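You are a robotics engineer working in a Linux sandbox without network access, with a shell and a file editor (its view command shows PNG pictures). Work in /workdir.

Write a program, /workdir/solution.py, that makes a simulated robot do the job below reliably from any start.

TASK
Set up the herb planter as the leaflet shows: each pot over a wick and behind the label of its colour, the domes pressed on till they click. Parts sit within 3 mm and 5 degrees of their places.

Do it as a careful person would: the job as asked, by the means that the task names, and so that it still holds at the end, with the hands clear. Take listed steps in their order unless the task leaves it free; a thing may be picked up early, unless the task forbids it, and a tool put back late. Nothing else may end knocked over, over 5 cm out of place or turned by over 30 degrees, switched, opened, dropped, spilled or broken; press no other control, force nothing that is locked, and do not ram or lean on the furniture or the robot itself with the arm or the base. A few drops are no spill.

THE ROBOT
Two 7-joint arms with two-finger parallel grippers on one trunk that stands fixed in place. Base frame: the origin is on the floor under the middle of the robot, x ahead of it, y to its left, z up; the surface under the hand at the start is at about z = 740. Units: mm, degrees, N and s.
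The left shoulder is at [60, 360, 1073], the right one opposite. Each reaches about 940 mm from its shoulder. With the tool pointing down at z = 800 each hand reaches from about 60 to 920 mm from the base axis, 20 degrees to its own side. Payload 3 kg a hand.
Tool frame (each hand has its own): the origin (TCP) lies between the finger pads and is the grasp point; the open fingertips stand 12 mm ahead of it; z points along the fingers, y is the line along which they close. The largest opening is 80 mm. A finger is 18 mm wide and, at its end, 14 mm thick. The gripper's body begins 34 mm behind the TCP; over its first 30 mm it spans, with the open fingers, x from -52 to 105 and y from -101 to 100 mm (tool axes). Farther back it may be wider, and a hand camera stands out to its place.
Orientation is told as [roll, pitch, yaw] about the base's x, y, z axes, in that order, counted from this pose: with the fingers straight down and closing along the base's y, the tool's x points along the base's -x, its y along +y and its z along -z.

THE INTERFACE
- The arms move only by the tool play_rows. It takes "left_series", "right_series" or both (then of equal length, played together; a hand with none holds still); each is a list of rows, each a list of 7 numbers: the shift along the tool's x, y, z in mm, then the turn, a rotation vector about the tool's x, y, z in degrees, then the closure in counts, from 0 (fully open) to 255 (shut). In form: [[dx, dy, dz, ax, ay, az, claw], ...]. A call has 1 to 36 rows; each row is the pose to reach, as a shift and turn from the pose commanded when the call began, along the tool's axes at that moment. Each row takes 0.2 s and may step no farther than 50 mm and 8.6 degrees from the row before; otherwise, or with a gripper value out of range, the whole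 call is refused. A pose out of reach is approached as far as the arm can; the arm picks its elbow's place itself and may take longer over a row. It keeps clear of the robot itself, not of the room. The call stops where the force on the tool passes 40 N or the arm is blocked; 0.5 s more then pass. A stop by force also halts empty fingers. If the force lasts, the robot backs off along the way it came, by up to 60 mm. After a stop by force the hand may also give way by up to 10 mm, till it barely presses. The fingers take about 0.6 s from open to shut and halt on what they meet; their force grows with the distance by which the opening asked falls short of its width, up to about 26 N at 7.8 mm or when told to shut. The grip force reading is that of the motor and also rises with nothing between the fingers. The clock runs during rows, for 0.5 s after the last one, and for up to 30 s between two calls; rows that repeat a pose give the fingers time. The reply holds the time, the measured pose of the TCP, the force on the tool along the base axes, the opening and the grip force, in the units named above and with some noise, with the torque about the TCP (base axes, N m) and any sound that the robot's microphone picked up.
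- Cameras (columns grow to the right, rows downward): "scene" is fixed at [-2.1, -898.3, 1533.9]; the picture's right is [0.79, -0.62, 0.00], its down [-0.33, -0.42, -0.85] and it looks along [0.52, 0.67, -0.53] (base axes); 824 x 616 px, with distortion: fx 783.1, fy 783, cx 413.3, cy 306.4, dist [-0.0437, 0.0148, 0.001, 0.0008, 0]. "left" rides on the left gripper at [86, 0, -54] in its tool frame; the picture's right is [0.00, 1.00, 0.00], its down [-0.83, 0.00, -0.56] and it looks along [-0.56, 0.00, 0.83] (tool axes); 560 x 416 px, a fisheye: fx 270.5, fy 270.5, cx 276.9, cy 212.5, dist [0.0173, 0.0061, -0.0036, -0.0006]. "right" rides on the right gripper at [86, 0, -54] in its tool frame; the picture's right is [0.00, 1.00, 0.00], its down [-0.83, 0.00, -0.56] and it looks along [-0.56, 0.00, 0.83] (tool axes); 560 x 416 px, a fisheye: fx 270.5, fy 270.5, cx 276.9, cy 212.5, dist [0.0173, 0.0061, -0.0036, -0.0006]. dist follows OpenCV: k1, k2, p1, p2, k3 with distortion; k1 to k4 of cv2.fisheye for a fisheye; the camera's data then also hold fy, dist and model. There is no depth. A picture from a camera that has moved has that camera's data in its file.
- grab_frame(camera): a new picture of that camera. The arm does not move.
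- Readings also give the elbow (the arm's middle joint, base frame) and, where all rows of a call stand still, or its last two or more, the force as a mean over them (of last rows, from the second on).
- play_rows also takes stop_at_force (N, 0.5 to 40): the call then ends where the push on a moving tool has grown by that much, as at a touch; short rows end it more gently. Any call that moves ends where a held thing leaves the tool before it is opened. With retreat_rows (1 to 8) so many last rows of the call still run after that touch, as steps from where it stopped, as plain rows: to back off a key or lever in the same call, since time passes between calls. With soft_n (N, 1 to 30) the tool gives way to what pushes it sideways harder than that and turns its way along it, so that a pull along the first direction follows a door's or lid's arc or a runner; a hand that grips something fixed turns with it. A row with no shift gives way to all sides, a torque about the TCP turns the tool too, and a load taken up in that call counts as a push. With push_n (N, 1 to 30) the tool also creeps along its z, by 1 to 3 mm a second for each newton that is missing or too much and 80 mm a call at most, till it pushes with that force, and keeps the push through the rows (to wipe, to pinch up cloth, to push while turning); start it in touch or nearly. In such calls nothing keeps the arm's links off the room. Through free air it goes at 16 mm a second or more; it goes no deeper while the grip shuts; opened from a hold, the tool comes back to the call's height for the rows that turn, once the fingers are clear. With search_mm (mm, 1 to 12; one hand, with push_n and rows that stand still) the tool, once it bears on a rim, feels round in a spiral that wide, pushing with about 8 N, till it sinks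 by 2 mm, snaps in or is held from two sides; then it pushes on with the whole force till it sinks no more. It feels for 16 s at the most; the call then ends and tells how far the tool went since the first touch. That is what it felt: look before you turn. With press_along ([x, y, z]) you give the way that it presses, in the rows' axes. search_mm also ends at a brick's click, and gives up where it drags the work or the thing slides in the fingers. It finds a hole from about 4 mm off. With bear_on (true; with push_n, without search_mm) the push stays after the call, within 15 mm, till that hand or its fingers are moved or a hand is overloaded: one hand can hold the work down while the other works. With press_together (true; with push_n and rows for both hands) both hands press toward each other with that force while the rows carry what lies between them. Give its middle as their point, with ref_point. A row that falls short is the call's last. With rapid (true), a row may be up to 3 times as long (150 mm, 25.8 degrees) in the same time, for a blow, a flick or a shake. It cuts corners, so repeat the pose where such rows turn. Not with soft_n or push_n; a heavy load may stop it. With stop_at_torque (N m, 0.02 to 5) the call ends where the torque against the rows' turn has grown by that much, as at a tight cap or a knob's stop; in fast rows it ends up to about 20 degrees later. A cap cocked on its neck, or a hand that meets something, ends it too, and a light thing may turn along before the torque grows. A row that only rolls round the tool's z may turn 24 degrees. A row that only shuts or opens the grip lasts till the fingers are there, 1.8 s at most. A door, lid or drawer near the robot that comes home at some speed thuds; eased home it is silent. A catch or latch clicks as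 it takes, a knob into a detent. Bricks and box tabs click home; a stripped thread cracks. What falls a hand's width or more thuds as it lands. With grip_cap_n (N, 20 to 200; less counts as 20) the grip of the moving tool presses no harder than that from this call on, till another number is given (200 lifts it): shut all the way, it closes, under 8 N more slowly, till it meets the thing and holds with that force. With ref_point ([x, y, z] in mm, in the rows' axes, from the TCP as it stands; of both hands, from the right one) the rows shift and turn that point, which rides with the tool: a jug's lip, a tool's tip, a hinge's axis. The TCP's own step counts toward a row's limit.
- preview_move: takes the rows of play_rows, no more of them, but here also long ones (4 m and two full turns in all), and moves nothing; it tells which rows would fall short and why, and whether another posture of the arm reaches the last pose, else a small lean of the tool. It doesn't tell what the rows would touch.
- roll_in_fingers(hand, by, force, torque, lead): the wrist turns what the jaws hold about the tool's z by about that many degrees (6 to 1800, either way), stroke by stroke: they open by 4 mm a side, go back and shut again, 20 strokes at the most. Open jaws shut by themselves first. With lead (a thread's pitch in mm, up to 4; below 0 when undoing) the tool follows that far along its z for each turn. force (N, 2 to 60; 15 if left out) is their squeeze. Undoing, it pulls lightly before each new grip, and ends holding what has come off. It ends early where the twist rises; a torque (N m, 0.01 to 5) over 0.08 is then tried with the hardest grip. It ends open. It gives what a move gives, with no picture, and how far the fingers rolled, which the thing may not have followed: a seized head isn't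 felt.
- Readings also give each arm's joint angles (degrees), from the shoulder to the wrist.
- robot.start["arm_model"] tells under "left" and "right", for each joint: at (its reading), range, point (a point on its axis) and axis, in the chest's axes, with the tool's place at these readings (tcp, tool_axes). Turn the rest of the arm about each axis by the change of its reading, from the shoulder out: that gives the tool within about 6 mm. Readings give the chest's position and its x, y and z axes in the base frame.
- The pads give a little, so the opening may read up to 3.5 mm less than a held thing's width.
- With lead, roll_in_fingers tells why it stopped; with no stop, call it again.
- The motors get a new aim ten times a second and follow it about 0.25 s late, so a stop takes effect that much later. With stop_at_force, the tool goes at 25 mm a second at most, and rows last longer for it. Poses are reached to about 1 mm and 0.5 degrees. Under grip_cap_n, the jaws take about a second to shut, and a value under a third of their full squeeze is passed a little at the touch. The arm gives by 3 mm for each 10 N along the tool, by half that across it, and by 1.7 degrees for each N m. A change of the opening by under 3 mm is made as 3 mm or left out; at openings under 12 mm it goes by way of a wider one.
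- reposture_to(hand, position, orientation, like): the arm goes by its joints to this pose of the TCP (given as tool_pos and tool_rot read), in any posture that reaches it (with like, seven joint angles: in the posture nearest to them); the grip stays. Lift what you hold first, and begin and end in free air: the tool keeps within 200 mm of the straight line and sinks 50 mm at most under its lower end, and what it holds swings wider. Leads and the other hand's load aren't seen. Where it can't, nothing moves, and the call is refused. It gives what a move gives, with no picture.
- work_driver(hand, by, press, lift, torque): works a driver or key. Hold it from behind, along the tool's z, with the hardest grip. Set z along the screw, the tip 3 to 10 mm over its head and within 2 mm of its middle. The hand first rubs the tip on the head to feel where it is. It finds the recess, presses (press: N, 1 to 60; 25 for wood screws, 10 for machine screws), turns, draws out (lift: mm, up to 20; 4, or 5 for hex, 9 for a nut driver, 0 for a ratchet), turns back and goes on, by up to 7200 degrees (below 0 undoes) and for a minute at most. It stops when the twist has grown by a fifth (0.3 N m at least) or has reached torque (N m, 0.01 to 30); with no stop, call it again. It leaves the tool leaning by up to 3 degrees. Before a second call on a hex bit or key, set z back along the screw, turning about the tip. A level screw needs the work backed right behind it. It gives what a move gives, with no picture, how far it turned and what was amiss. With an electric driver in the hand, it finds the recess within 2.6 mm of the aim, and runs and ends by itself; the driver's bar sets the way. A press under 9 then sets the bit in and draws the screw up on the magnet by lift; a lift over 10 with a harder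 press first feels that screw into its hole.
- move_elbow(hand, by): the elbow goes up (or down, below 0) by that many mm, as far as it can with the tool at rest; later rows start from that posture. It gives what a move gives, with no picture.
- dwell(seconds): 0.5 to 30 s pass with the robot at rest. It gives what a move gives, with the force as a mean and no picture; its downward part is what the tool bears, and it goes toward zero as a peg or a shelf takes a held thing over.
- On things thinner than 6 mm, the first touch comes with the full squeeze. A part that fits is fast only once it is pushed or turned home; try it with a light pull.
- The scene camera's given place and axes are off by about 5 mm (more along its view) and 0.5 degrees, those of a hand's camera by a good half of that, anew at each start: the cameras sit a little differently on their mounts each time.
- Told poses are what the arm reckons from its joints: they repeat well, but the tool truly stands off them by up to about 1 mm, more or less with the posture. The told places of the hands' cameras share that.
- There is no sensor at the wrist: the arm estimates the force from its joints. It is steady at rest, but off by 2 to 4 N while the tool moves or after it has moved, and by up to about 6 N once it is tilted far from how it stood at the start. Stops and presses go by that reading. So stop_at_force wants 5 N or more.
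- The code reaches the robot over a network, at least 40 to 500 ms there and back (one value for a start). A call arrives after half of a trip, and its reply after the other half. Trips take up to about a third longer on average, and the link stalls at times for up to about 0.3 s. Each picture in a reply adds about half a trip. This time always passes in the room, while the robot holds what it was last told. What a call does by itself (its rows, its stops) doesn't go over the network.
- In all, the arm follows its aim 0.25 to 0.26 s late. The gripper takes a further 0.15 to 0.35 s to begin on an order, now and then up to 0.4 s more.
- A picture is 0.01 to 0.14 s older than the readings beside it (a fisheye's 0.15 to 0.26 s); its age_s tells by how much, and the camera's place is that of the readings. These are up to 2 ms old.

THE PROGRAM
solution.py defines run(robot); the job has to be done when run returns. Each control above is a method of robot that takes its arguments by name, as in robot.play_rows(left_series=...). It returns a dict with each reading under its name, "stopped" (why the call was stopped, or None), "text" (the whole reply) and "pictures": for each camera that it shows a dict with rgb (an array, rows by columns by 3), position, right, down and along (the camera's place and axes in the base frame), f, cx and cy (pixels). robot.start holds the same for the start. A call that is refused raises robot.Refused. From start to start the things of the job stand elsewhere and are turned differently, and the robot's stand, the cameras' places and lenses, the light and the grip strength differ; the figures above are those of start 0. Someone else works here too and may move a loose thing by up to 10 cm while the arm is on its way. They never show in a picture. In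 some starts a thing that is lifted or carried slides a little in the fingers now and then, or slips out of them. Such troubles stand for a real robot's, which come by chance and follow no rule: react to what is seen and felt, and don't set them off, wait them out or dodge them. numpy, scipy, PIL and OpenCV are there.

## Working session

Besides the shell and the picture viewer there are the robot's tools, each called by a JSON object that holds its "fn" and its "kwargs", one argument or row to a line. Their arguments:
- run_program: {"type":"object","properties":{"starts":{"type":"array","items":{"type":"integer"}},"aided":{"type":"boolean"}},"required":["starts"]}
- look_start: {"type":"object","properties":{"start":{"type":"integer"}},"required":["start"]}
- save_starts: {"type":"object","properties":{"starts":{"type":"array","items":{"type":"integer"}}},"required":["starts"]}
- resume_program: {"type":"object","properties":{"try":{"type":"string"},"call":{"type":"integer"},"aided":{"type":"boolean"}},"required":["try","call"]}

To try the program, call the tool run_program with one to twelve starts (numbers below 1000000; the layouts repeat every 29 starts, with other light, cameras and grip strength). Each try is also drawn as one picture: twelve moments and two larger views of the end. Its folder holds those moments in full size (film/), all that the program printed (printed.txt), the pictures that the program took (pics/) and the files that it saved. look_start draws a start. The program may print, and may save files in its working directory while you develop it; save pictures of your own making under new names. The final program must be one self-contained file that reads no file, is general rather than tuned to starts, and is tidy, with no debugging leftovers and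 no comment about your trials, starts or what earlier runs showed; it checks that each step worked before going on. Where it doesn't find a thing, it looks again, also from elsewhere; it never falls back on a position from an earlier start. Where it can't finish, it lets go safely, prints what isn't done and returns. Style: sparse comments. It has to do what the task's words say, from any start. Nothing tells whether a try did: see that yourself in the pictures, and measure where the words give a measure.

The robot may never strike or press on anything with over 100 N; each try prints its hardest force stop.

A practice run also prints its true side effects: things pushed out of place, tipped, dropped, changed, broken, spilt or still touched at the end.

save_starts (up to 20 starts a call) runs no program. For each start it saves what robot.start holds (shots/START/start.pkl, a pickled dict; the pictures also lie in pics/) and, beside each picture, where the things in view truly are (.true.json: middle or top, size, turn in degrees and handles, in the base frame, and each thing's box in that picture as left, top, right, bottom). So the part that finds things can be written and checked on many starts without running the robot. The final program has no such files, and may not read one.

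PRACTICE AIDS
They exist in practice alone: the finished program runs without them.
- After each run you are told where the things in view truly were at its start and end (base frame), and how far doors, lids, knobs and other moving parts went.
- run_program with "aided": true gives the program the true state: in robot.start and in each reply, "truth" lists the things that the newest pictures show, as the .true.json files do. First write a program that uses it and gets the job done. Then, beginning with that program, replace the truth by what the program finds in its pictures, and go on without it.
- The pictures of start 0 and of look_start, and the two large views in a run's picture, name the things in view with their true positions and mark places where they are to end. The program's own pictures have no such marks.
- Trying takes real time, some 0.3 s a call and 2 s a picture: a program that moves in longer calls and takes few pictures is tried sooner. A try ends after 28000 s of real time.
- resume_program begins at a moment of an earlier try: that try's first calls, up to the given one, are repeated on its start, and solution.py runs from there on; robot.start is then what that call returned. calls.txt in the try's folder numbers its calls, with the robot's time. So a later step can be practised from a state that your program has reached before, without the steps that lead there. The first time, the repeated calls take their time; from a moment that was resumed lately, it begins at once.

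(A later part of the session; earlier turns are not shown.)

{"fn": "run_program", "kwargs": {
  "starts": [3031,3034,3037,3040,3043,3051]
}}

```text
start 3031: the program ran to its end; ended at 531 s after 307 calls; force stops 0; side effects: none; picture: runs/033_start3031/film.png
truly, at the start (base frame, mm): wick stick middle [775.0, 210.0, 778.0], turned -90.0 degrees; wick stick middle [775.0, 272.0, 778.0], turned -90.0 degrees; wick stick middle [775.0, 334.0, 778.0], turned -90.0 degrees; oak deck middle [590.0, 5.0, 758.0], turned -90.0 degrees; orange herb pot middle [630.0, 325.0, 794.0], turned -90.0 degrees; blue herb pot middle [700.0, 235.0, 794.0], turned 121.0 degrees; yellow herb pot middle [580.0, 230.0, 794.0], turned -90.0 degrees; basil label middle [775.0, -267.0, 777.0], turned -90.0 degrees; thyme label middle [775.0, -339.0, 777.0], turned -90.0 degrees; parsley label middle [775.0, -195.0, 777.0], turned -90.0 degrees; level float middle [794.0, -402.0, 781.0], turned -158.0 degrees; clear dome middle [580.0, -215.0, 780.0], turned -90.0 degrees; clear dome middle [680.0, -215.0, 780.0], turned -90.0 degrees; clear dome middle [595.0, -318.0, 780.0], turned 127.0 degrees; herb planter board middle [670.0, 5.0, 758.0], turned -90.0 degrees; planter trough middle [740.0, 5.0, 781.0], turned -90.0 degrees
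truly, at the end (base frame, mm): oak deck middle [741.0, 5.0, 811.0], turned -90.0 degrees; orange herb pot middle [757.0, 100.0, 820.0], turned -110.0 degrees; blue herb pot middle [755.0, 24.0, 820.0], turned 100.0 degrees; yellow herb pot middle [755.0, -51.0, 820.0], turned -111.0 degrees; basil label middle [703.0, 101.0, 820.0], turned -90.0 degrees; thyme label middle [703.0, 25.0, 820.0], turned -92.0 degrees; parsley label middle [703.0, -49.0, 820.0], turned -90.0 degrees; level float middle [756.0, -110.0, 810.0], turned -168.0 degrees; clear dome middle [757.0, 100.0, 865.0], turned -60.0 degrees; clear dome middle [755.0, 24.0, 865.0], turned -70.0 degrees; clear dome middle [755.0, -51.0, 865.0], turned 147.0 degrees
Trying again: the deck slipped out of the fingers
The planter is set up.

start 3034: the program ran to its end; ended at 545 s after 320 calls; force stops 0; side effects: none; picture: runs/033_start3034/film.png
truly, at the start (base frame, mm): wick stick middle [675.0, 210.0, 778.0], turned -90.0 degrees; wick stick middle [675.0, 272.0, 778.0], turned -90.0 degrees; wick stick middle [675.0, 334.0, 778.0], turned -90.0 degrees; oak deck middle [490.0, 5.0, 758.0], turned -90.0 degrees; orange herb pot middle [530.0, 325.0, 794.0], turned -90.0 degrees; blue herb pot middle [580.0, 225.0, 794.0], turned -90.0 degrees; yellow herb pot middle [467.0, 212.0, 794.0], turned -124.0 degrees; basil label middle [675.0, -267.0, 777.0], turned -90.0 degrees; thyme label middle [675.0, -339.0, 777.0], turned -90.0 degrees; parsley label middle [675.0, -195.0, 777.0], turned -90.0 degrees; level float middle [714.0, -364.0, 792.0], turned 17.0 degrees; clear dome middle [480.0, -215.0, 780.0], turned -90.0 degrees; clear dome middle [580.0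, -215.0, 780.0], turned -90.0 degrees; clear dome middle [464.0, -324.0, 780.0], turned -47.0 degrees; planter trough middle [640.0, 5.0, 781.0], turned -90.0 degrees; herb planter board middle [570.0, 5.0, 758.0], turned -90.0 degrees
truly, at the end (base frame, mm): oak deck middle [639.0, 6.0, 811.0], turned -90.0 degrees; orange herb pot middle [653.0, 100.0, 820.0], turned -109.0 degrees; blue herb pot middle [654.0, 25.0, 820.0], turned -109.0 degrees; yellow herb pot middle [653.0, -50.0, 820.0], turned -143.0 degrees; basil label middle [601.0, 101.0, 820.0], turned -90.0 degrees; thyme label middle [601.0, 25.0, 820.0], turned -90.0 degrees; parsley label middle [601.0, -49.0, 820.0], turned -90.0 degrees; level float middle [654.0, -110.0, 810.0], turned -12.0 degrees; clear dome middle [654.0, 25.0, 865.0], turned -78.0 degrees; clear dome middle [653.0, 100.0, 865.0], turned -68.0 degrees; clear dome middle [653.0, -50.0, 865.0], turned -25.0 degrees
Trying again: the wick has moved
Trying again: no wick can be brought to its place
Trying again: the wick is not where it was
Trying again: the wick is not where it was
The planter is set up.

start 3037: the program ran to its end; ended at 563 s after 304 calls; force stops 0; side effects: none; picture: runs/033_start3037/film.png
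truly, at the start (base frame, mm): wick stick middle [775.0, 110.0, 778.0], turned -90.0 degrees; wick stick middle [775.0, 172.0, 778.0], turned -90.0 degrees; wick stick middle [775.0, 234.0, 778.0], turned -90.0 degrees; oak deck middle [560.0, -122.0, 758.0], turned 103.0 degrees; orange herb pot middle [630.0, 225.0, 794.0], turned -90.0 degrees; blue herb pot middle [695.0, 138.0, 794.0], turned 70.0 degrees; yellow herb pot middle [580.0, 130.0, 794.0], turned -90.0 degrees; basil label middle [775.0, -367.0, 777.0], turned -90.0 degrees; thyme label middle [775.0, -439.0, 777.0], turned -90.0 degrees; parsley label middle [775.0, -295.0, 777.0], turned -90.0 degrees; level float middle [734.0, -313.0, 792.0], turned -158.0 degrees; clear dome middle [580.0, -315.0, 780.0], turned -90.0 degrees; clear dome middle [680.0, -315.0, 780.0], turned -90.0 degrees; clear dome middle [577.0, -401.0, 780.0], turned -116.0 degrees; herb planter board middle [670.0, -95.0, 758.0], turned -90.0 degrees; planter trough middle [740.0, -95.0, 781.0], turned -90.0 degrees
truly, at the end (base frame, mm): oak deck middle [738.0, -96.0, 811.0], turned -90.0 degrees; orange herb pot middle [753.0, -1.0, 820.0], turned -110.0 degrees; blue herb pot middle [753.0, -77.0, 820.0], turned 50.0 degrees; yellow herb pot middle [753.0, -151.0, 820.0], turned -120.0 degrees; basil label middle [700.0, -2.0, 820.0], turned -90.0 degrees; thyme label middle [701.0, -76.0, 820.0], turned -90.0 degrees; parsley label middle [701.0, -151.0, 820.0], turned -89.0 degrees; level float middle [753.0, -212.0, 810.0], turned 172.0 degrees; clear dome middle [753.0, -151.0, 865.0], turned -80.0 degrees; clear dome middle [753.0, -77.0, 865.0], turned -70.0 degrees; clear dome middle [753.0, -1.0,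 865.0], turned -87.0 degrees
The planter is set up.

start 3040: the program ran to its end; ended at 488 s after 297 calls; force stops 0; side effects: none; picture: runs/033_start3040/film.png
truly, at the start (base frame, mm): wick stick middle [725.0, 160.0, 778.0], turned -90.0 degrees; wick stick middle [725.0, 222.0, 778.0], turned -90.0 degrees; wick stick middle [725.0, 284.0, 778.0], turned -90.0 degrees; oak deck middle [507.0, -36.0, 758.0], turned 103.0 degrees; orange herb pot middle [580.0, 275.0, 794.0], turned -90.0 degrees; blue herb pot middle [630.0, 175.0, 794.0], turned -90.0 degrees; yellow herb pot middle [530.0, 180.0, 794.0], turned -90.0 degrees; basil label middle [725.0, -317.0, 777.0], turned -90.0 degrees; thyme label middle [725.0, -389.0, 777.0], turned -90.0 degrees; parsley label middle [725.0, -245.0, 777.0], turned -90.0 degrees; level float middle [685.0, -389.0, 792.0], turned -139.0 degrees; clear dome middle [533.0, -250.0, 780.0], turned -72.0 degrees; clear dome middle [619.0, -259.0, 780.0], turned 8.0 degrees; clear dome middle [530.0, -365.0, 780.0], turned -90.0 degrees; planter trough middle [690.0, -45.0, 781.0], turned -90.0 degrees; herb planter board middle [620.0, -45.0, 758.0], turned -90.0 degrees
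truly, at the end (base frame, mm): oak deck middle [690.0, -46.0, 811.0], turned -90.0 degrees; orange herb pot middle [705.0, 48.0, 820.0], turned -110.0 degrees; blue herb pot middle [704.0, -26.0, 820.0], turned -109.0 degrees; yellow herb pot middle [703.0, -101.0, 820.0], turned -120.0 degrees; basil label middle [652.0, 49.0, 820.0], turned -89.0 degrees; thyme label middle [652.0, -25.0, 820.0], turned -89.0 degrees; parsley label middle [652.0, -101.0, 820.0], turned -89.0 degrees; level float middle [704.0, -162.0, 810.0], turned -158.0 degrees; clear dome middle [703.0, -101.0, 865.0], turned -61.0 degrees; clear dome middle [705.0, 48.0, 865.0], turned 28.0 degrees; clear dome middle [704.0, -26.0, 865.0], turned -60.0 degrees
The planter is set up.

start 3043: the program ran to its end; ended at 525 s after 292 calls; force stops 0; side effects: none; picture: runs/033_start3043/film.png
truly, at the start (base frame, mm): wick stick middle [675.0, 160.0, 778.0], turned -90.0 degrees; wick stick middle [675.0, 222.0, 778.0], turned -90.0 degrees; wick stick middle [675.0, 284.0, 778.0], turned -90.0 degrees; oak deck middle [492.0, -36.0, 758.0], turned -86.0 degrees; orange herb pot middle [524.0, 269.0, 794.0], turned -138.0 degrees; blue herb pot middle [580.0, 175.0, 794.0], turned -90.0 degrees; yellow herb pot middle [480.0, 180.0, 794.0], turned -90.0 degrees; basil label middle [675.0, -317.0, 777.0], turned -90.0 degrees; thyme label middle [675.0, -389.0, 777.0], turned -90.0 degrees; parsley label middle [675.0, -245.0, 777.0], turned -90.0 degrees; level float middle [729.0, -297.0, 781.0], turned -161.0 degrees; clear dome middle [480.0, -265.0, 780.0], turned -90.0 degrees; clear dome middle [579.0, -246.0, 780.0], turned -159.0 degrees; clear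 dome middle [480.0, -365.0, 780.0], turned -90.0 degrees; planter trough middle [640.0, -45.0, 781.0], turned -90.0 degrees; herb planter board middle [570.0, -45.0, 758.0], turned -90.0 degrees
truly, at the end (base frame, mm): oak deck middle [641.0, -45.0, 811.0], turned -90.0 degrees; orange herb pot middle [656.0, 50.0, 820.0], turned -158.0 degrees; blue herb pot middle [656.0, -25.0, 820.0], turned -110.0 degrees; yellow herb pot middle [657.0, -101.0, 820.0], turned -111.0 degrees; basil label middle [604.0, 50.0, 820.0], turned -89.0 degrees; thyme label middle [603.0, -25.0, 820.0], turned -90.0 degrees; parsley label middle [603.0, -99.0, 820.0], turned -90.0 degrees; level float middle [656.0, -162.0, 810.0], turned 170.0 degrees; clear dome middle [656.0, 50.0, 865.0], turned -71.0 degrees; clear dome middle [657.0, -101.0, 865.0], turned -149.0 degrees; clear dome middle [656.0, -25.0, 865.0], turned -61.0 degrees
The planter is set up.

start 3051: the program ran to its end; ended at 545 s after 319 calls; force stops 0; side effects: none; picture: runs/033_start3051/film.png
truly, at the start (base frame, mm): wick stick middle [675.0, 160.0, 778.0], turned -90.0 degrees; wick stick middle [675.0, 222.0, 778.0], turned -90.0 degrees; wick stick middle [675.0, 284.0, 778.0], turned -90.0 degrees; oak deck middle [443.0, -74.0, 758.0], turned -94.0 degrees; orange herb pot middle [530.0, 275.0, 794.0], turned -90.0 degrees; blue herb pot middle [580.0, 175.0, 794.0], turned -90.0 degrees; yellow herb pot middle [480.0, 180.0, 794.0], turned -90.0 degrees; basil label middle [675.0, -317.0, 777.0], turned -90.0 degrees; thyme label middle [675.0, -389.0, 777.0], turned -90.0 degrees; parsley label middle [675.0, -245.0, 777.0], turned -90.0 degrees; level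 float middle [762.0, -263.0, 750.0], turned -96.0 degrees; clear dome middle [480.0, -265.0, 780.0], turned -90.0 degrees; clear dome middle [580.0, -265.0, 780.0], turned -90.0 degrees; clear dome middle [480.0, -365.0, 780.0], turned -90.0 degrees; planter trough middle [640.0, -45.0, 781.0], turned -90.0 degrees; herb planter board middle [570.0, -45.0, 758.0], turned -90.0 degrees
truly, at the end (base frame, mm): oak deck middle [640.0, -46.0, 811.0], turned -90.0 degrees; orange herb pot middle [653.0, 49.0, 820.0], turned -109.0 degrees; blue herb pot middle [654.0, -26.0, 820.0], turned -109.0 degrees; yellow herb pot middle [655.0, -101.0, 820.0], turned -110.0 degrees; basil label middle [601.0, 48.0, 820.0], turned -90.0 degrees; thyme label middle [602.0, -26.0, 820.0], turned -90.0 degrees; parsley label middle [602.0, -101.0, 820.0], turned -89.0 degrees; level float middle [656.0, -161.0, 810.0], turned -39.0 degrees; clear dome middle [653.0, 49.0, 865.0], turned -70.0 degrees; clear dome middle [655.0, -101.0, 865.0], turned -80.0 degrees; clear dome middle [654.0, -26.0, 865.0], turned -60.0 degrees
The planter is set up.
```

```bash
cd /workdir; cmp solution.py dev/solution_033.py && echo same; ls runs | tail -12; cat runs/033_start3034/printed.txt; ls runs/033_start3034 runs/033_start3034/film; cat runs/033_start3034/calls.txt | head -150
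```

```text
same
029_start3022
030_start3022
031_start3022
032_start232
032_start236
032_start240
033_start3031
033_start3034
033_start3037
033_start3040
033_start3043
033_start3051
Trying again: the wick has moved
Trying again: no wick can be brought to its place
Trying again: the wick is not where it was
Trying again: the wick is not where it was
The planter is set up.
runs/033_start3034:
calls.txt
film
film.png
pics
printed.txt
solution.py

runs/033_start3034/film:
00_0s.png
01_25s.png
02_57s.png
03_93s.png
04_120s.png
05_151s.png
06_194s.png
07_242s.png
08_303s.png
09_355s.png
10_442s.png
11_545s.png
1 4.0 s play_rows
2 5.8 s play_rows
3 5.9 s grab_frame
4 11.9 s play_rows
5 11.9 s grab_frame
6 16.4 s play_rows
7 16.4 s grab_frame
8 18.9 s play_rows
9 19.0 s grab_frame
10 25.2 s play_rows
11 28.4 s play_rows
12 28.5 s grab_frame
13 34.4 s play_rows
14 34.5 s grab_frame
15 38.9 s play_rows
16 39.0 s grab_frame
17 41.5 s play_rows
18 41.5 s grab_frame
19 46.0 s play_rows
20 46.1 s grab_frame
21 51.0 s play_rows
22 53.2 s play_rows
23 53.3 s grab_frame
24 57.1 s play_rows
25 59.6 s play_rows
26 59.7 s grab_frame
27 77.3 s play_rows
28 80.1 s play_rows
29 80.2 s grab_frame
30 81.7 s play_rows
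31 85.5 s play_rows
32 85.5 s grab_frame
33 87.1 s play_rows
34 88.9 s play_rows
35 90.4 s play_rows
36 93.2 s play_rows
37 93.3 s grab_frame
38 98.2 s play_rows
39 98.3 s grab_frame
40 100.0 s play_rows
41 100.1 s grab_frame
42 101.5 s play_rows
43 104.2 s play_rows
44 105.2 s play_rows
45 106.7 s play_rows
46 108.5 s play_rows
47 108.6 s grab_frame
48 112.9 s play_rows
49 113.0 s grab_frame
50 114.5 s play_rows
51 116.1 s play_rows
52 117.7 s play_rows
53 120.5 s play_rows
54 120.5 s grab_frame
55 124.2 s play_rows
56 124.3 s grab_frame
57 126.0 s play_rows
58 126.1 s grab_frame
59 127.5 s play_rows
60 130.2 s play_rows
61 131.2 s play_rows
62 132.7 s play_rows
63 134.5 s play_rows
64 134.6 s grab_frame
65 139.6 s play_rows
66 143.2 s play_rows
67 143.3 s grab_frame
68 148.2 s play_rows
69 151.2 s play_rows
70 151.2 s grab_frame
71 152.8 s play_rows
72 154.0 s play_rows
73 154.1 s grab_frame
74 157.1 s play_rows
75 157.2 s grab_frame
76 162.2 s play_rows
77 162.2 s grab_frame
78 163.8 s play_rows
79 165.0 s play_rows
80 165.0 s grab_frame
81 167.9 s play_rows
82 167.9 s grab_frame
83 169.5 s play_rows
84 171.2 s play_rows
85 172.8 s play_rows
86 175.5 s play_rows
87 175.6 s grab_frame
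88 179.2 s play_rows
89 179.2 s grab_frame
90 180.9 s play_rows
91 181.0 s grab_frame
92 182.4 s play_rows
93 185.1 s play_rows
94 186.1 s play_rows
95 187.7 s play_rows
96 189.5 s play_rows
97 189.5 s grab_frame
98 193.5 s play_rows
99 197.1 s play_rows
100 197.2 s grab_frame
101 199.6 s play_rows
102 199.7 s grab_frame
103 201.1 s play_rows
104 201.2 s grab_frame
105 202.3 s play_rows
106 204.1 s play_rows
107 205.6 s play_rows
108 208.4 s play_rows
109 208.5 s grab_frame
110 211.4 s play_rows
111 211.5 s grab_frame
112 213.1 s play_rows
113 213.2 s grab_frame
114 214.5 s play_rows
115 216.6 s play_rows
116 217.6 s play_rows
117 219.1 s play_rows
118 220.9 s play_rows
119 221.0 s grab_frame
120 226.0 s play_rows
121 229.0 s play_rows
122 229.1 s grab_frame
123 230.6 s play_rows
124 230.7 s grab_frame
125 231.9 s play_rows
126 233.6 s play_rows
127 235.2 s play_rows
128 238.0 s play_rows
129 238.1 s grab_frame
130 241.8 s play_rows
131 241.8 s grab_frame
132 243.6 s play_rows
133 243.8 s grab_frame
134 245.2 s play_rows
135 249.6 s play_rows
136 250.6 s play_rows
137 252.0 s play_rows
138 253.7 s play_rows
139 253.8 s grab_frame
140 258.4 s play_rows
141 258.5 s grab_frame
142 259.9 s play_rows
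143 259.9 s grab_frame
144 261.1 s play_rows
145 262.9 s play_rows
146 264.5 s play_rows
147 267.2 s play_rows
148 267.3 s grab_frame
149 270.4 s play_rows
150 270.5 s grab_frame
```

```bash
cd /workdir; cat dev/src/50_job.py 2>/dev/null || ls dev/src
```

```text
# ---------------------------------------------------------------- the job

# Offsets, ahead of the hand and to its side, at which a part feels for its seat.
FEELING = (0, 0), (-1.3, 0), (1.3, 0), (0, 1.5), (0, -1.5), (-2.7, 0), (2.7, 0), *product((-2, 2), repeat=2)


def levelled(part):
    """The part's pose without the slight tilt of its seat or of a measurement."""
    return pose(*coords(part.pose)[:4]) if part.upright else part.pose


def hover_height(hand):
    """How far above its aim the hand must be for its camera to look down on it."""
    return 50 + 1.3 * max(0, coords(hand)[4])


class Job(Scene):

    # ------------------------------------------------------------ getting about

    def route(self, arm, goal):
        """Up, across and down, as low as is safe."""
        points, pace = hand_skin(arm.opening)[::2], 45
        if arm.load:
            points, pace = np.vstack([points, carry(arm.hold, arm.load.shape.skin[::2])]), 30
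        things, start = self.others(arm.load), arm.aim
        far = norm((goal - start)[:2, 3]) > 40
        for height in np.arange(min(start[2, 3], goal[2, 3], self.level + 280), self.level + 290, 12):
            first, last = (raised(m, max(0, height - m[2, 3])) for m in (start, goal))
            swept = np.array([carry(arm.drawn_in(m), points) for m in [first] + arm.between(first, last, 15, 5)])
            if gaps(swept, things, self.level + 75 * far, 25).min() > 20 * far + 2:
                break
        corners = [first, *map(arm.drawn_in, arm.between(first, last, pace)[:-1]), last]
        across = [m for a, b in pairwise(corners) for m in arm.between(a, b, pace + 2, 7.5)]
        up = arm.between(start, first, pace) + [first] if first[2, 3] > start[2, 3] else []
        down = [last] + arm.between(last, goal, pace * 0.7) if last[2, 3] > goal[2, 3] else []
        return up + across + down + [goal]

    def travel(self, arm, goal):
        for other in self.arms:
            if other is not arm:
                self.park(other)
        if not arm.play(self.route(arm, goal)):
            raise Trouble(f"the {arm.name} hand did not get there ({arm.stopped or 'it fell short'})")

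    def park(self, arm):
        spot = pose(*arm.shoulder[:2] + [430, 210 * arm.side], self.level + 270, 25 * arm.side)
        if norm((spot - arm.aim)[:3, 3]) > 30:
            arm.play(self.route(arm, spot))

    def look_over(self, arm, point, twist=0, lean=0):
        """Takes a picture with the hand at that point, or as near to it as the arm reaches."""
        self.travel(arm, arm.drawn_in(pose(*point, arm.bearing(pose(*point)) + twist, lean), 15))
        return self.look(arm)

    def look_from(self, arm, x, y, height=250, twist=0, lean=0):
        return self.look_over(arm, carry(self.board.pose, np.array([x, y, height])), twist, lean)

    # ------------------------------------------------------------ finding things

    def find_trough(self, views):
        more = (self.look_from(arm, x, 120 * arm.side, 300) for x in (-80, 60) for arm in self.arms)
        if not any(self.spot_trough(view) for view in chain(views, more)):
            raise Trouble("the trough is not to be seen")

    def find_board(self):
        """The trough marks the board's place; the leaflet is taken to stand close behind until it is seen."""
        self.board.pose = pose(650, 0, TABLE + BOARD_HEIGHT)
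        self.find_trough(View(self.robot.start["pictures"][arm.name], arm) for arm in self.arms[::-1])
        self.board.pose = self.trough.pose
        self.leaflet.pose = self.board.pose @ pose(105, 0, -BOARD_HEIGHT, lean=-27)

    def orient(self, arm):
        """Calibrates the arm's camera and, with it, finds the deck and the leaflet."""
        arm.lens = np.eye(4)
        views = [self.look_from(arm, -70, 60 * arm.side)]
        self.find_trough(views)
        self.balance(views[0])
        self.spot(views[0], self.deck)
        for x, y, height, twist, lean in ((-60, 90, 170, -45, 15), (-60, 20, 150, 80, -10), (-40, 0, 120, 25, -8)):
            views.append(self.look_from(arm, x, y * arm.side, height, twist * arm.side, lean))
        if not self.calibrate(arm, views):
            raise Trouble(f"the pictures of the {arm.name} camera do not agree")
        if norm((self.trough.pose - self.board.pose)[:3, 3]) < 15:
            self.board.pose = self.trough.pose
        self.spot_leaflet(views[0])

    def find(self):
        """Looks for the parts whose places are not known, first round where one was lost."""
        places = (-80, 280), (30, 300), (-170, 200), (-60, 30), (-60, 460), (-190, 340)
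        stations = [(x, side * y, 250, 0) for (x, y), side in product(places, (-1, 1))]
        if self.last_seen is not None:
            x, y, _ = carry(inv(self.board.pose), self.last_seen)
            stations = [(x - 20, y, 200, twist) for twist in (0, -70, 70)] + stations
        views = []
        for x, y, height, twist in stations:
            if not self.lost:
                return
            view = self.look_from(self.arms[int(y < 0)], x, y, height, twist)
            for part in self.in_sight(view, self.loose(), 330) if self.last_seen is not None else ():
                if not self.confirm(view, part):
                    part.place(None)
            for part in self.lost:
                self.spot(view, part)
            views.append(view)
            if len(views) % 3 == 0:
                for part in self.lost:
                    self.spot_fallen(views[-3:], part)

    def watch(self, view, part, must_show=True):
        """Makes sure that the part and the loose things in sight are where they were."""
        for thing in [part] + self.in_sight(view, self.loose(part), 250):
            before = thing.middle
            if self.confirm(view, thing):
                if norm(thing.middle - before) > 10:
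                    raise Surprise(f"the {thing} has moved")
            elif self.spot(view, thing):
                raise Surprise(f"the {thing} has moved")
            elif thing is part and must_show:
                self.lose(part)
                raise Surprise(f"the {part} is not where it was")

    # ------------------------------------------------------------ handling

    def pick(self, part, plan):
        arm = plan.arm
        arm.opening, arm.width = plan.grip.opening, plan.grip.width
        hand = levelled(part) @ plan.hand
        self.travel(arm, raised(hand, hover_height(hand)))
        self.watch(self.look(arm), part)
        if not part.seat:
            arm.go(raised(levelled(part) @ plan.hand, 26), pace=15)
            self.watch(self.look(arm), part, must_show=part.upright)
        hand = levelled(part) @ plan.hand
        arm.go(raised(hand, 20), pace=12)
        arm.go(raised(hand, 0 if part.upright else -2.5), pace=5, touch=9)
        if arm.pose[2, 3] > hand[2, 3] + 3:
            raise Trouble(f"the hand met something on its way to the {part}")
        arm.set_opening(0)
        if abs(arm.gap - arm.width) > 3.5:
            raise Trouble(f"the fingers closed to {arm.gap} mm on the {part}")
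        miss = step_of(inv(hand) @ arm.pose)
        arm.load, arm.hold = part, inv(plan.hand @ nudge(miss * [1, 0, 1, 0, 1, 0]))
        arm.slipped = arm.clicked = False
        self.pressed.discard(part.seat)
        part.place(part.pose)
        arm.play([raised(hand, z) for z in (1.5, 4, 8, 14, 22, 32, 44, 56, 64, 66, 66)])
        self.inspect_load(arm, measured=False)

    def inspect_load(self, arm, measured=True):
        if not arm.holds:
            raise Trouble(f"the {arm.load} slipped out of the fingers")
        view = self.look(arm)
        self.check_hold(view, measured)
        return view

    def put(self, arm, seat, offset):
        part, depth = arm.load, seat.depth

        def hand(height):
            return raised(seat.pose @ offset @ inv(arm.hold), height)

        self.travel(arm, hand(depth + hover_height(hand(0)) - 15))
        sighted = self.sight_seat(self.inspect_load(arm), seat, search=True)
        self.likely.add(seat)
        if not arm.go(hand(depth + 17), pace=10, touch=12):
            raise Trouble(f"the {part} met something on its way down")
        self.sight_seat(self.inspect_load(arm), seat, search=not sighted)
        heading = pose(yaw=coords(hand(0))[3])
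        for forward, sideways in FEELING:
            shift = pose(*carry(heading, np.array([forward, sideways, 0])))
            if not arm.go(shift @ hand(depth + 6), pace=6):
                break
            if self.press(arm, shift @ hand(0), seat):
                part.place(seat.pose @ offset, seat if depth else None)
                return self.let_go(arm)
            arm.go(hand(depth + 17), pace=10)
            self.inspect_load(arm)
        raise Trouble(f"the {part} does not go home")

    def press(self, arm, home, seat):
        """Pushes the load down, harder each time; tells whether it is home then."""
        clicks = seat.base.kind == "pot"
        # A loaded arm gives outward, which would shove the work.
        way = carry(pose(yaw=arm.bearing(home)), np.array([-0.08 * clicks, 0, -1]))
        for force in (14, 30, 38) if clicks else (8, 14, 22):
            arm.go(pose(*way * (force - 2) / 1.5) @ home, pace=3, touch=force)
            short = arm.pose[2, 3] - home[2, 3]
            seated = arm.clicked if clicks else short < (min(force / 4, 4) if seat.depth else 5)
            if seated or not arm.holds or short > seat.depth - 2.5:
                break
        arm.go(raised(home, short), touch=40)
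        return seated and arm.holds

    def let_go(self, arm):
        arm.load = None
        arm.set_opening(min(80, arm.gap + RELEASE))
        arm.go(raised(arm.aim, hover_height(arm.aim)), pace=12)

    def recover(self, arm, origin, offset):
        """Frees the hand after a mishap: what it still holds goes back to where it was, or at least down."""
        if arm.holds:
            with suppress(Trouble):
                self.put(arm, origin, offset)
        if arm.holds:
            arm.go(raised(arm.aim, self.level - arm.aim[2, 3]), pace=5, touch=8)
        if arm.load:
            arm.load.pose = arm.pose @ arm.hold
            self.lose(arm.load)
            arm.load = None
        if arm.opening == 0:
            arm.set_opening(min(80, max(arm.gap, arm.width) + RELEASE))
        arm.go(raised(arm.aim, max(0, self.level + 130 - arm.aim[2, 3])), pace=12)

    def move(self, part, plan, seat):
        arm, offset = plan.arm, inv(seat.pose) @ plan.goal
        origin = part.seat or Seat(part.kind, self.board, inv(self.board.pose) @ levelled(part))
        back = inv(origin.pose) @ levelled(part)
        if part is self.deck or seat in self.missed:
            hand = plan.goal @ plan.hand
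            self.survey(self.look_over(arm, hand[:3, 3] + 90 * UP, arm.twist(hand)), seat.base)
        try:
            self.pick(part, plan)
            self.put(arm, seat, offset)
        except Trouble as trouble:
            if not isinstance(trouble, Surprise):
                arm.misses.append((plan.goal if arm.load else origin.pose @ back) @ plan.hand)
                self.missed.add(seat)
            self.recover(arm, origin, back)
            raise

    def shove(self, part, stroke):
        arm, hand = stroke.arm, stroke.hand
        arm.misses.append(hand)
        arm.opening = 0
        self.travel(arm, raised(hand, 30))
        arm.go(raised(hand, -10), pace=4, touch=8)
        if arm.pose[2, 3] < hand[2, 3] + 4:
            start = raised(hand, arm.pose[2, 3] - hand[2, 3] - stroke.sink)
            arm.go(start, touch=40)
            arm.go(pose(*stroke.shift) @ start, pace=4, touch=12)
        arm.go(raised(arm.aim, 110), pace=12)
        arm.set_opening(80)
        part.pose = pose(*stroke.shift / 2) @ part.pose
        self.lose(part)

    # ------------------------------------------------------------ deciding what to do

    def plans(self, part, start, goal, *without):
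        return plans(self.arms, part, start, goal, self.others(part, *without), self.table)[:1]

    def free_places(self, part):
        """Poses on the board with room for the part, the roomiest and most central first."""
        places = [self.board.pose @ pose(x, y) for x, y in product((-165, -130, -95), range(-340, 341, 34))]
        skin = carry(raised(resting(part.shape, 0), 13), part.shape.skin)
        low = gaps(np.array([carry(place, skin) for place in places]), self.others(part), -np.inf, 12).min(-1)
        above = np.array([[place[:3, 3] + 50 * UP] for place in places])
        high = gaps(above, self.others(part, self.board), -np.inf, 100).min(-1)
        ranks = [abs(place[1, 3]) / 20 - room for place, room in zip(places, high)]
        return [places[k] for k in np.argsort(ranks) if low[k] >= 12]

    def stopovers(self, part, places):
        """Where to put a part for a while, each with the pose in which it will stay there."""
        def vacant(seats):
            return [(seat, seat.pose) for seat in seats if seat.kind == part.kind and not self.occupant(seat)]

        yield from vacant(self.holders)
        shape, tilts = part.shape, []
        if shape.stands is not None:
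            tilts += [(0, 0)] + [(shape.stands, 0)] * (not part.upright and shape.stands > 0)
        if not part.upright and part is not self.deck:
            tilts.append((shape.tilts[0], shape.tilts[0]))
        for (tilt, final), place in product(tilts, places[:5]):
            for turned in [place @ pose(yaw=yaw) for yaw in range(0, 360, 45 if tilt else 360)]:
                spot = Seat(part.kind, self.board, inv(self.board.pose) @ turned @ resting(shape, tilt))
                if gaps(carry(raised(spot.pose, 8), shape.skin), self.others(part), -np.inf, 7).min() >= 7:
                    yield spot, turned @ resting(shape, final)
        if part.kind in ("wick", "label"):
            yield from vacant(self.seats)

    def direct(self, part, seat, *without):
        covered = gaps(carry(seat.pose, part.shape.skin), self.loose(part, *without), -np.inf, 1).min() < 0
        if self.occupant(seat) in (None, part) and not covered:
            yield from ((part, plan, seat) for plan in self.plans(part, levelled(part), seat.pose, *without))

    def detours(self, part, seat, *without):
        """Moves to a stopover from which the part can reach the seat, or where it at least stands again."""
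        start = levelled(part)
        if self.plans(part, start, start, *without):
            for stop, final in self.stopovers(part, self.free_places(part)):
                for plan in self.plans(part, start, stop.pose, *without):
                    if part.at(final).upright > part.upright or self.plans(part, final, seat.pose, *without):
                        yield part, plan, stop

    def movable(self, part, seat, *without):
        return any(chain(self.direct(part, seat, *without), self.detours(part, seat, *without)))

    def clearances(self, part, seat):
        """Moves that take a neighbour out of the way of the hand."""
        def distance(m):
            return norm(m[:2, 3] - part.middle[:2])

        near = sorted(self.loose(part), key=lambda other: distance(other.pose))[:3]
        for group in [[other] for other in near] + [near]:
            for other in group if self.movable(part, seat, *group) else ():
                places = sorted(self.free_places(other), key=lambda place: -min(distance(place), 200))
                for stop, _ in self.stopovers(other, places):
                    if distance(stop.pose) > max(distance(other.pose), 60) + 20:
                        yield from self.direct(other, stop)

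    def strokes(self, part, seat):
        """Strokes that bring a part which no grip reaches to where one does, else at least into the open."""
        def crowding(shift):
            above = np.array([[*(part.middle + shift)[:2], self.level + 40]])
            return norm(shift) / 3 - gaps(above, self.others(part, self.board), -np.inf, 70).min()

        things, shifts = self.others(part), []
        skin = carry(raised(part.pose, 3), part.shape.skin)
        touching = np.minimum(gaps(skin, things, self.table, 1), 0)
        for heading, length in product(range(0, 360, 30), (30, 60, 100, 150)):
            shift = length * pose(yaw=heading)[:3, 0]
            x, y, _ = carry(inv(self.board.pose), part.middle + shift)
            swept = skin + spread(0, 1, 5 / length)[:, None, None] * shift
            if -190 < x < 60 and abs(y) < 360 and (gaps(swept, things, self.table, 1) > touching - 2).all():
                shifts.append(shift)
        ways = [(shift, sorted(strokes(self.arms, part, shift, things, self.table), key=lambda stroke: stroke.cost))
                for shift in sorted(shifts, key=norm)]
        for without, (shift, found) in product(([part], self.loose()), ways):
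            if found and self.movable(part.at(pose(*shift) @ part.pose), seat, *without):
                yield from found
        for _, found in sorted(ways, key=lambda way: crowding(way[0])):
            yield from found

    def candidates(self, seat):
        parts = [part for part in self.others() if seat.takes(part) and not self.done(part.seat)]
        return [part for part in parts if part.seat is seat] or parts

    def moves(self, seats):
        """Moves towards filling the seats: straight there, else by a stopover, else a neighbour aside."""
        for seat in seats:
            direct = [move for part in self.candidates(seat) for move in self.direct(part, seat)]
            yield from sorted(direct, key=lambda move: move[1].cost)
        for ways, seat in product((self.detours, self.clearances), seats):
            for part in self.candidates(seat):
                yield from ways(part, seat)

    def done(self, seat):
        return seat in self.pressed and self.occupant(seat) is not None

    def dislodge(self, seats):
        """Frees a fallen part that no grip reaches by a stroke; failing that, has the parts sought anew."""
        waiting = {part: seat for seat in seats for part in self.candidates(seat)}
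        for part, seat in waiting.items():
            for stroke in () if part.upright else self.strokes(part, seat):
                return self.shove(part, stroke)
        for part in waiting:
            self.lose(part)
        raise Trouble(f"no {seats[0].kind} can be brought to its place")

    def fill(self, kind):
        """Does one step of the leaflet."""
        for _ in range(10):
            self.find()
            seats = [seat for seat in self.seats if seat.kind == kind and not self.done(seat)]
            if not seats:
                return
            part, plan, target = next(self.moves(seats), (None, None, None))
            if not part:
                self.dislodge(seats)
                continue
            self.move(part, plan, target)
            if target in seats and target.takes(part):
                self.pressed.add(target)
            if not self.confirm(self.look(plan.arm), part):
                self.lose(part)
        raise Trouble(f"a {kind} does not stay in its place")

    def review(self):
        """Checks that the parts on top are all still in their seats."""
        views = [self.look_from(arm, -90, 40 * arm.side, 200) for arm in self.arms]
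        for part in self.parts:
            if part.kind in ("dome", "label", "float") and not any(self.confirm(view, part) for view in views):
                self.lose(part)

    def insist(self, step, *arguments):
        for _ in range(5):
            try:
                return step(*arguments)
            except Trouble as trouble:
                print(f"Trying again: {trouble}")
        return step(*arguments)

    def run(self):
        try:
            self.insist(self.find_board)
            for arm in self.arms:
                self.insist(self.orient, arm)
            for _ in range(2):
                for kind in STEPS:
                    self.insist(self.fill, kind)
                self.insist(self.review)
                if not self.lost:
                    break
        except Trouble as trouble:
            print(f"Giving up: {trouble}")
        for arm in self.arms:
            with suppress(Trouble):
                self.park(arm)
        left = [str(seat) for seat in self.seats if not self.done(seat)]
        print("Not done: " + ", ".join(left) if left else "The planter is set up.")


def run(robot):
    Job(robot).run()
```

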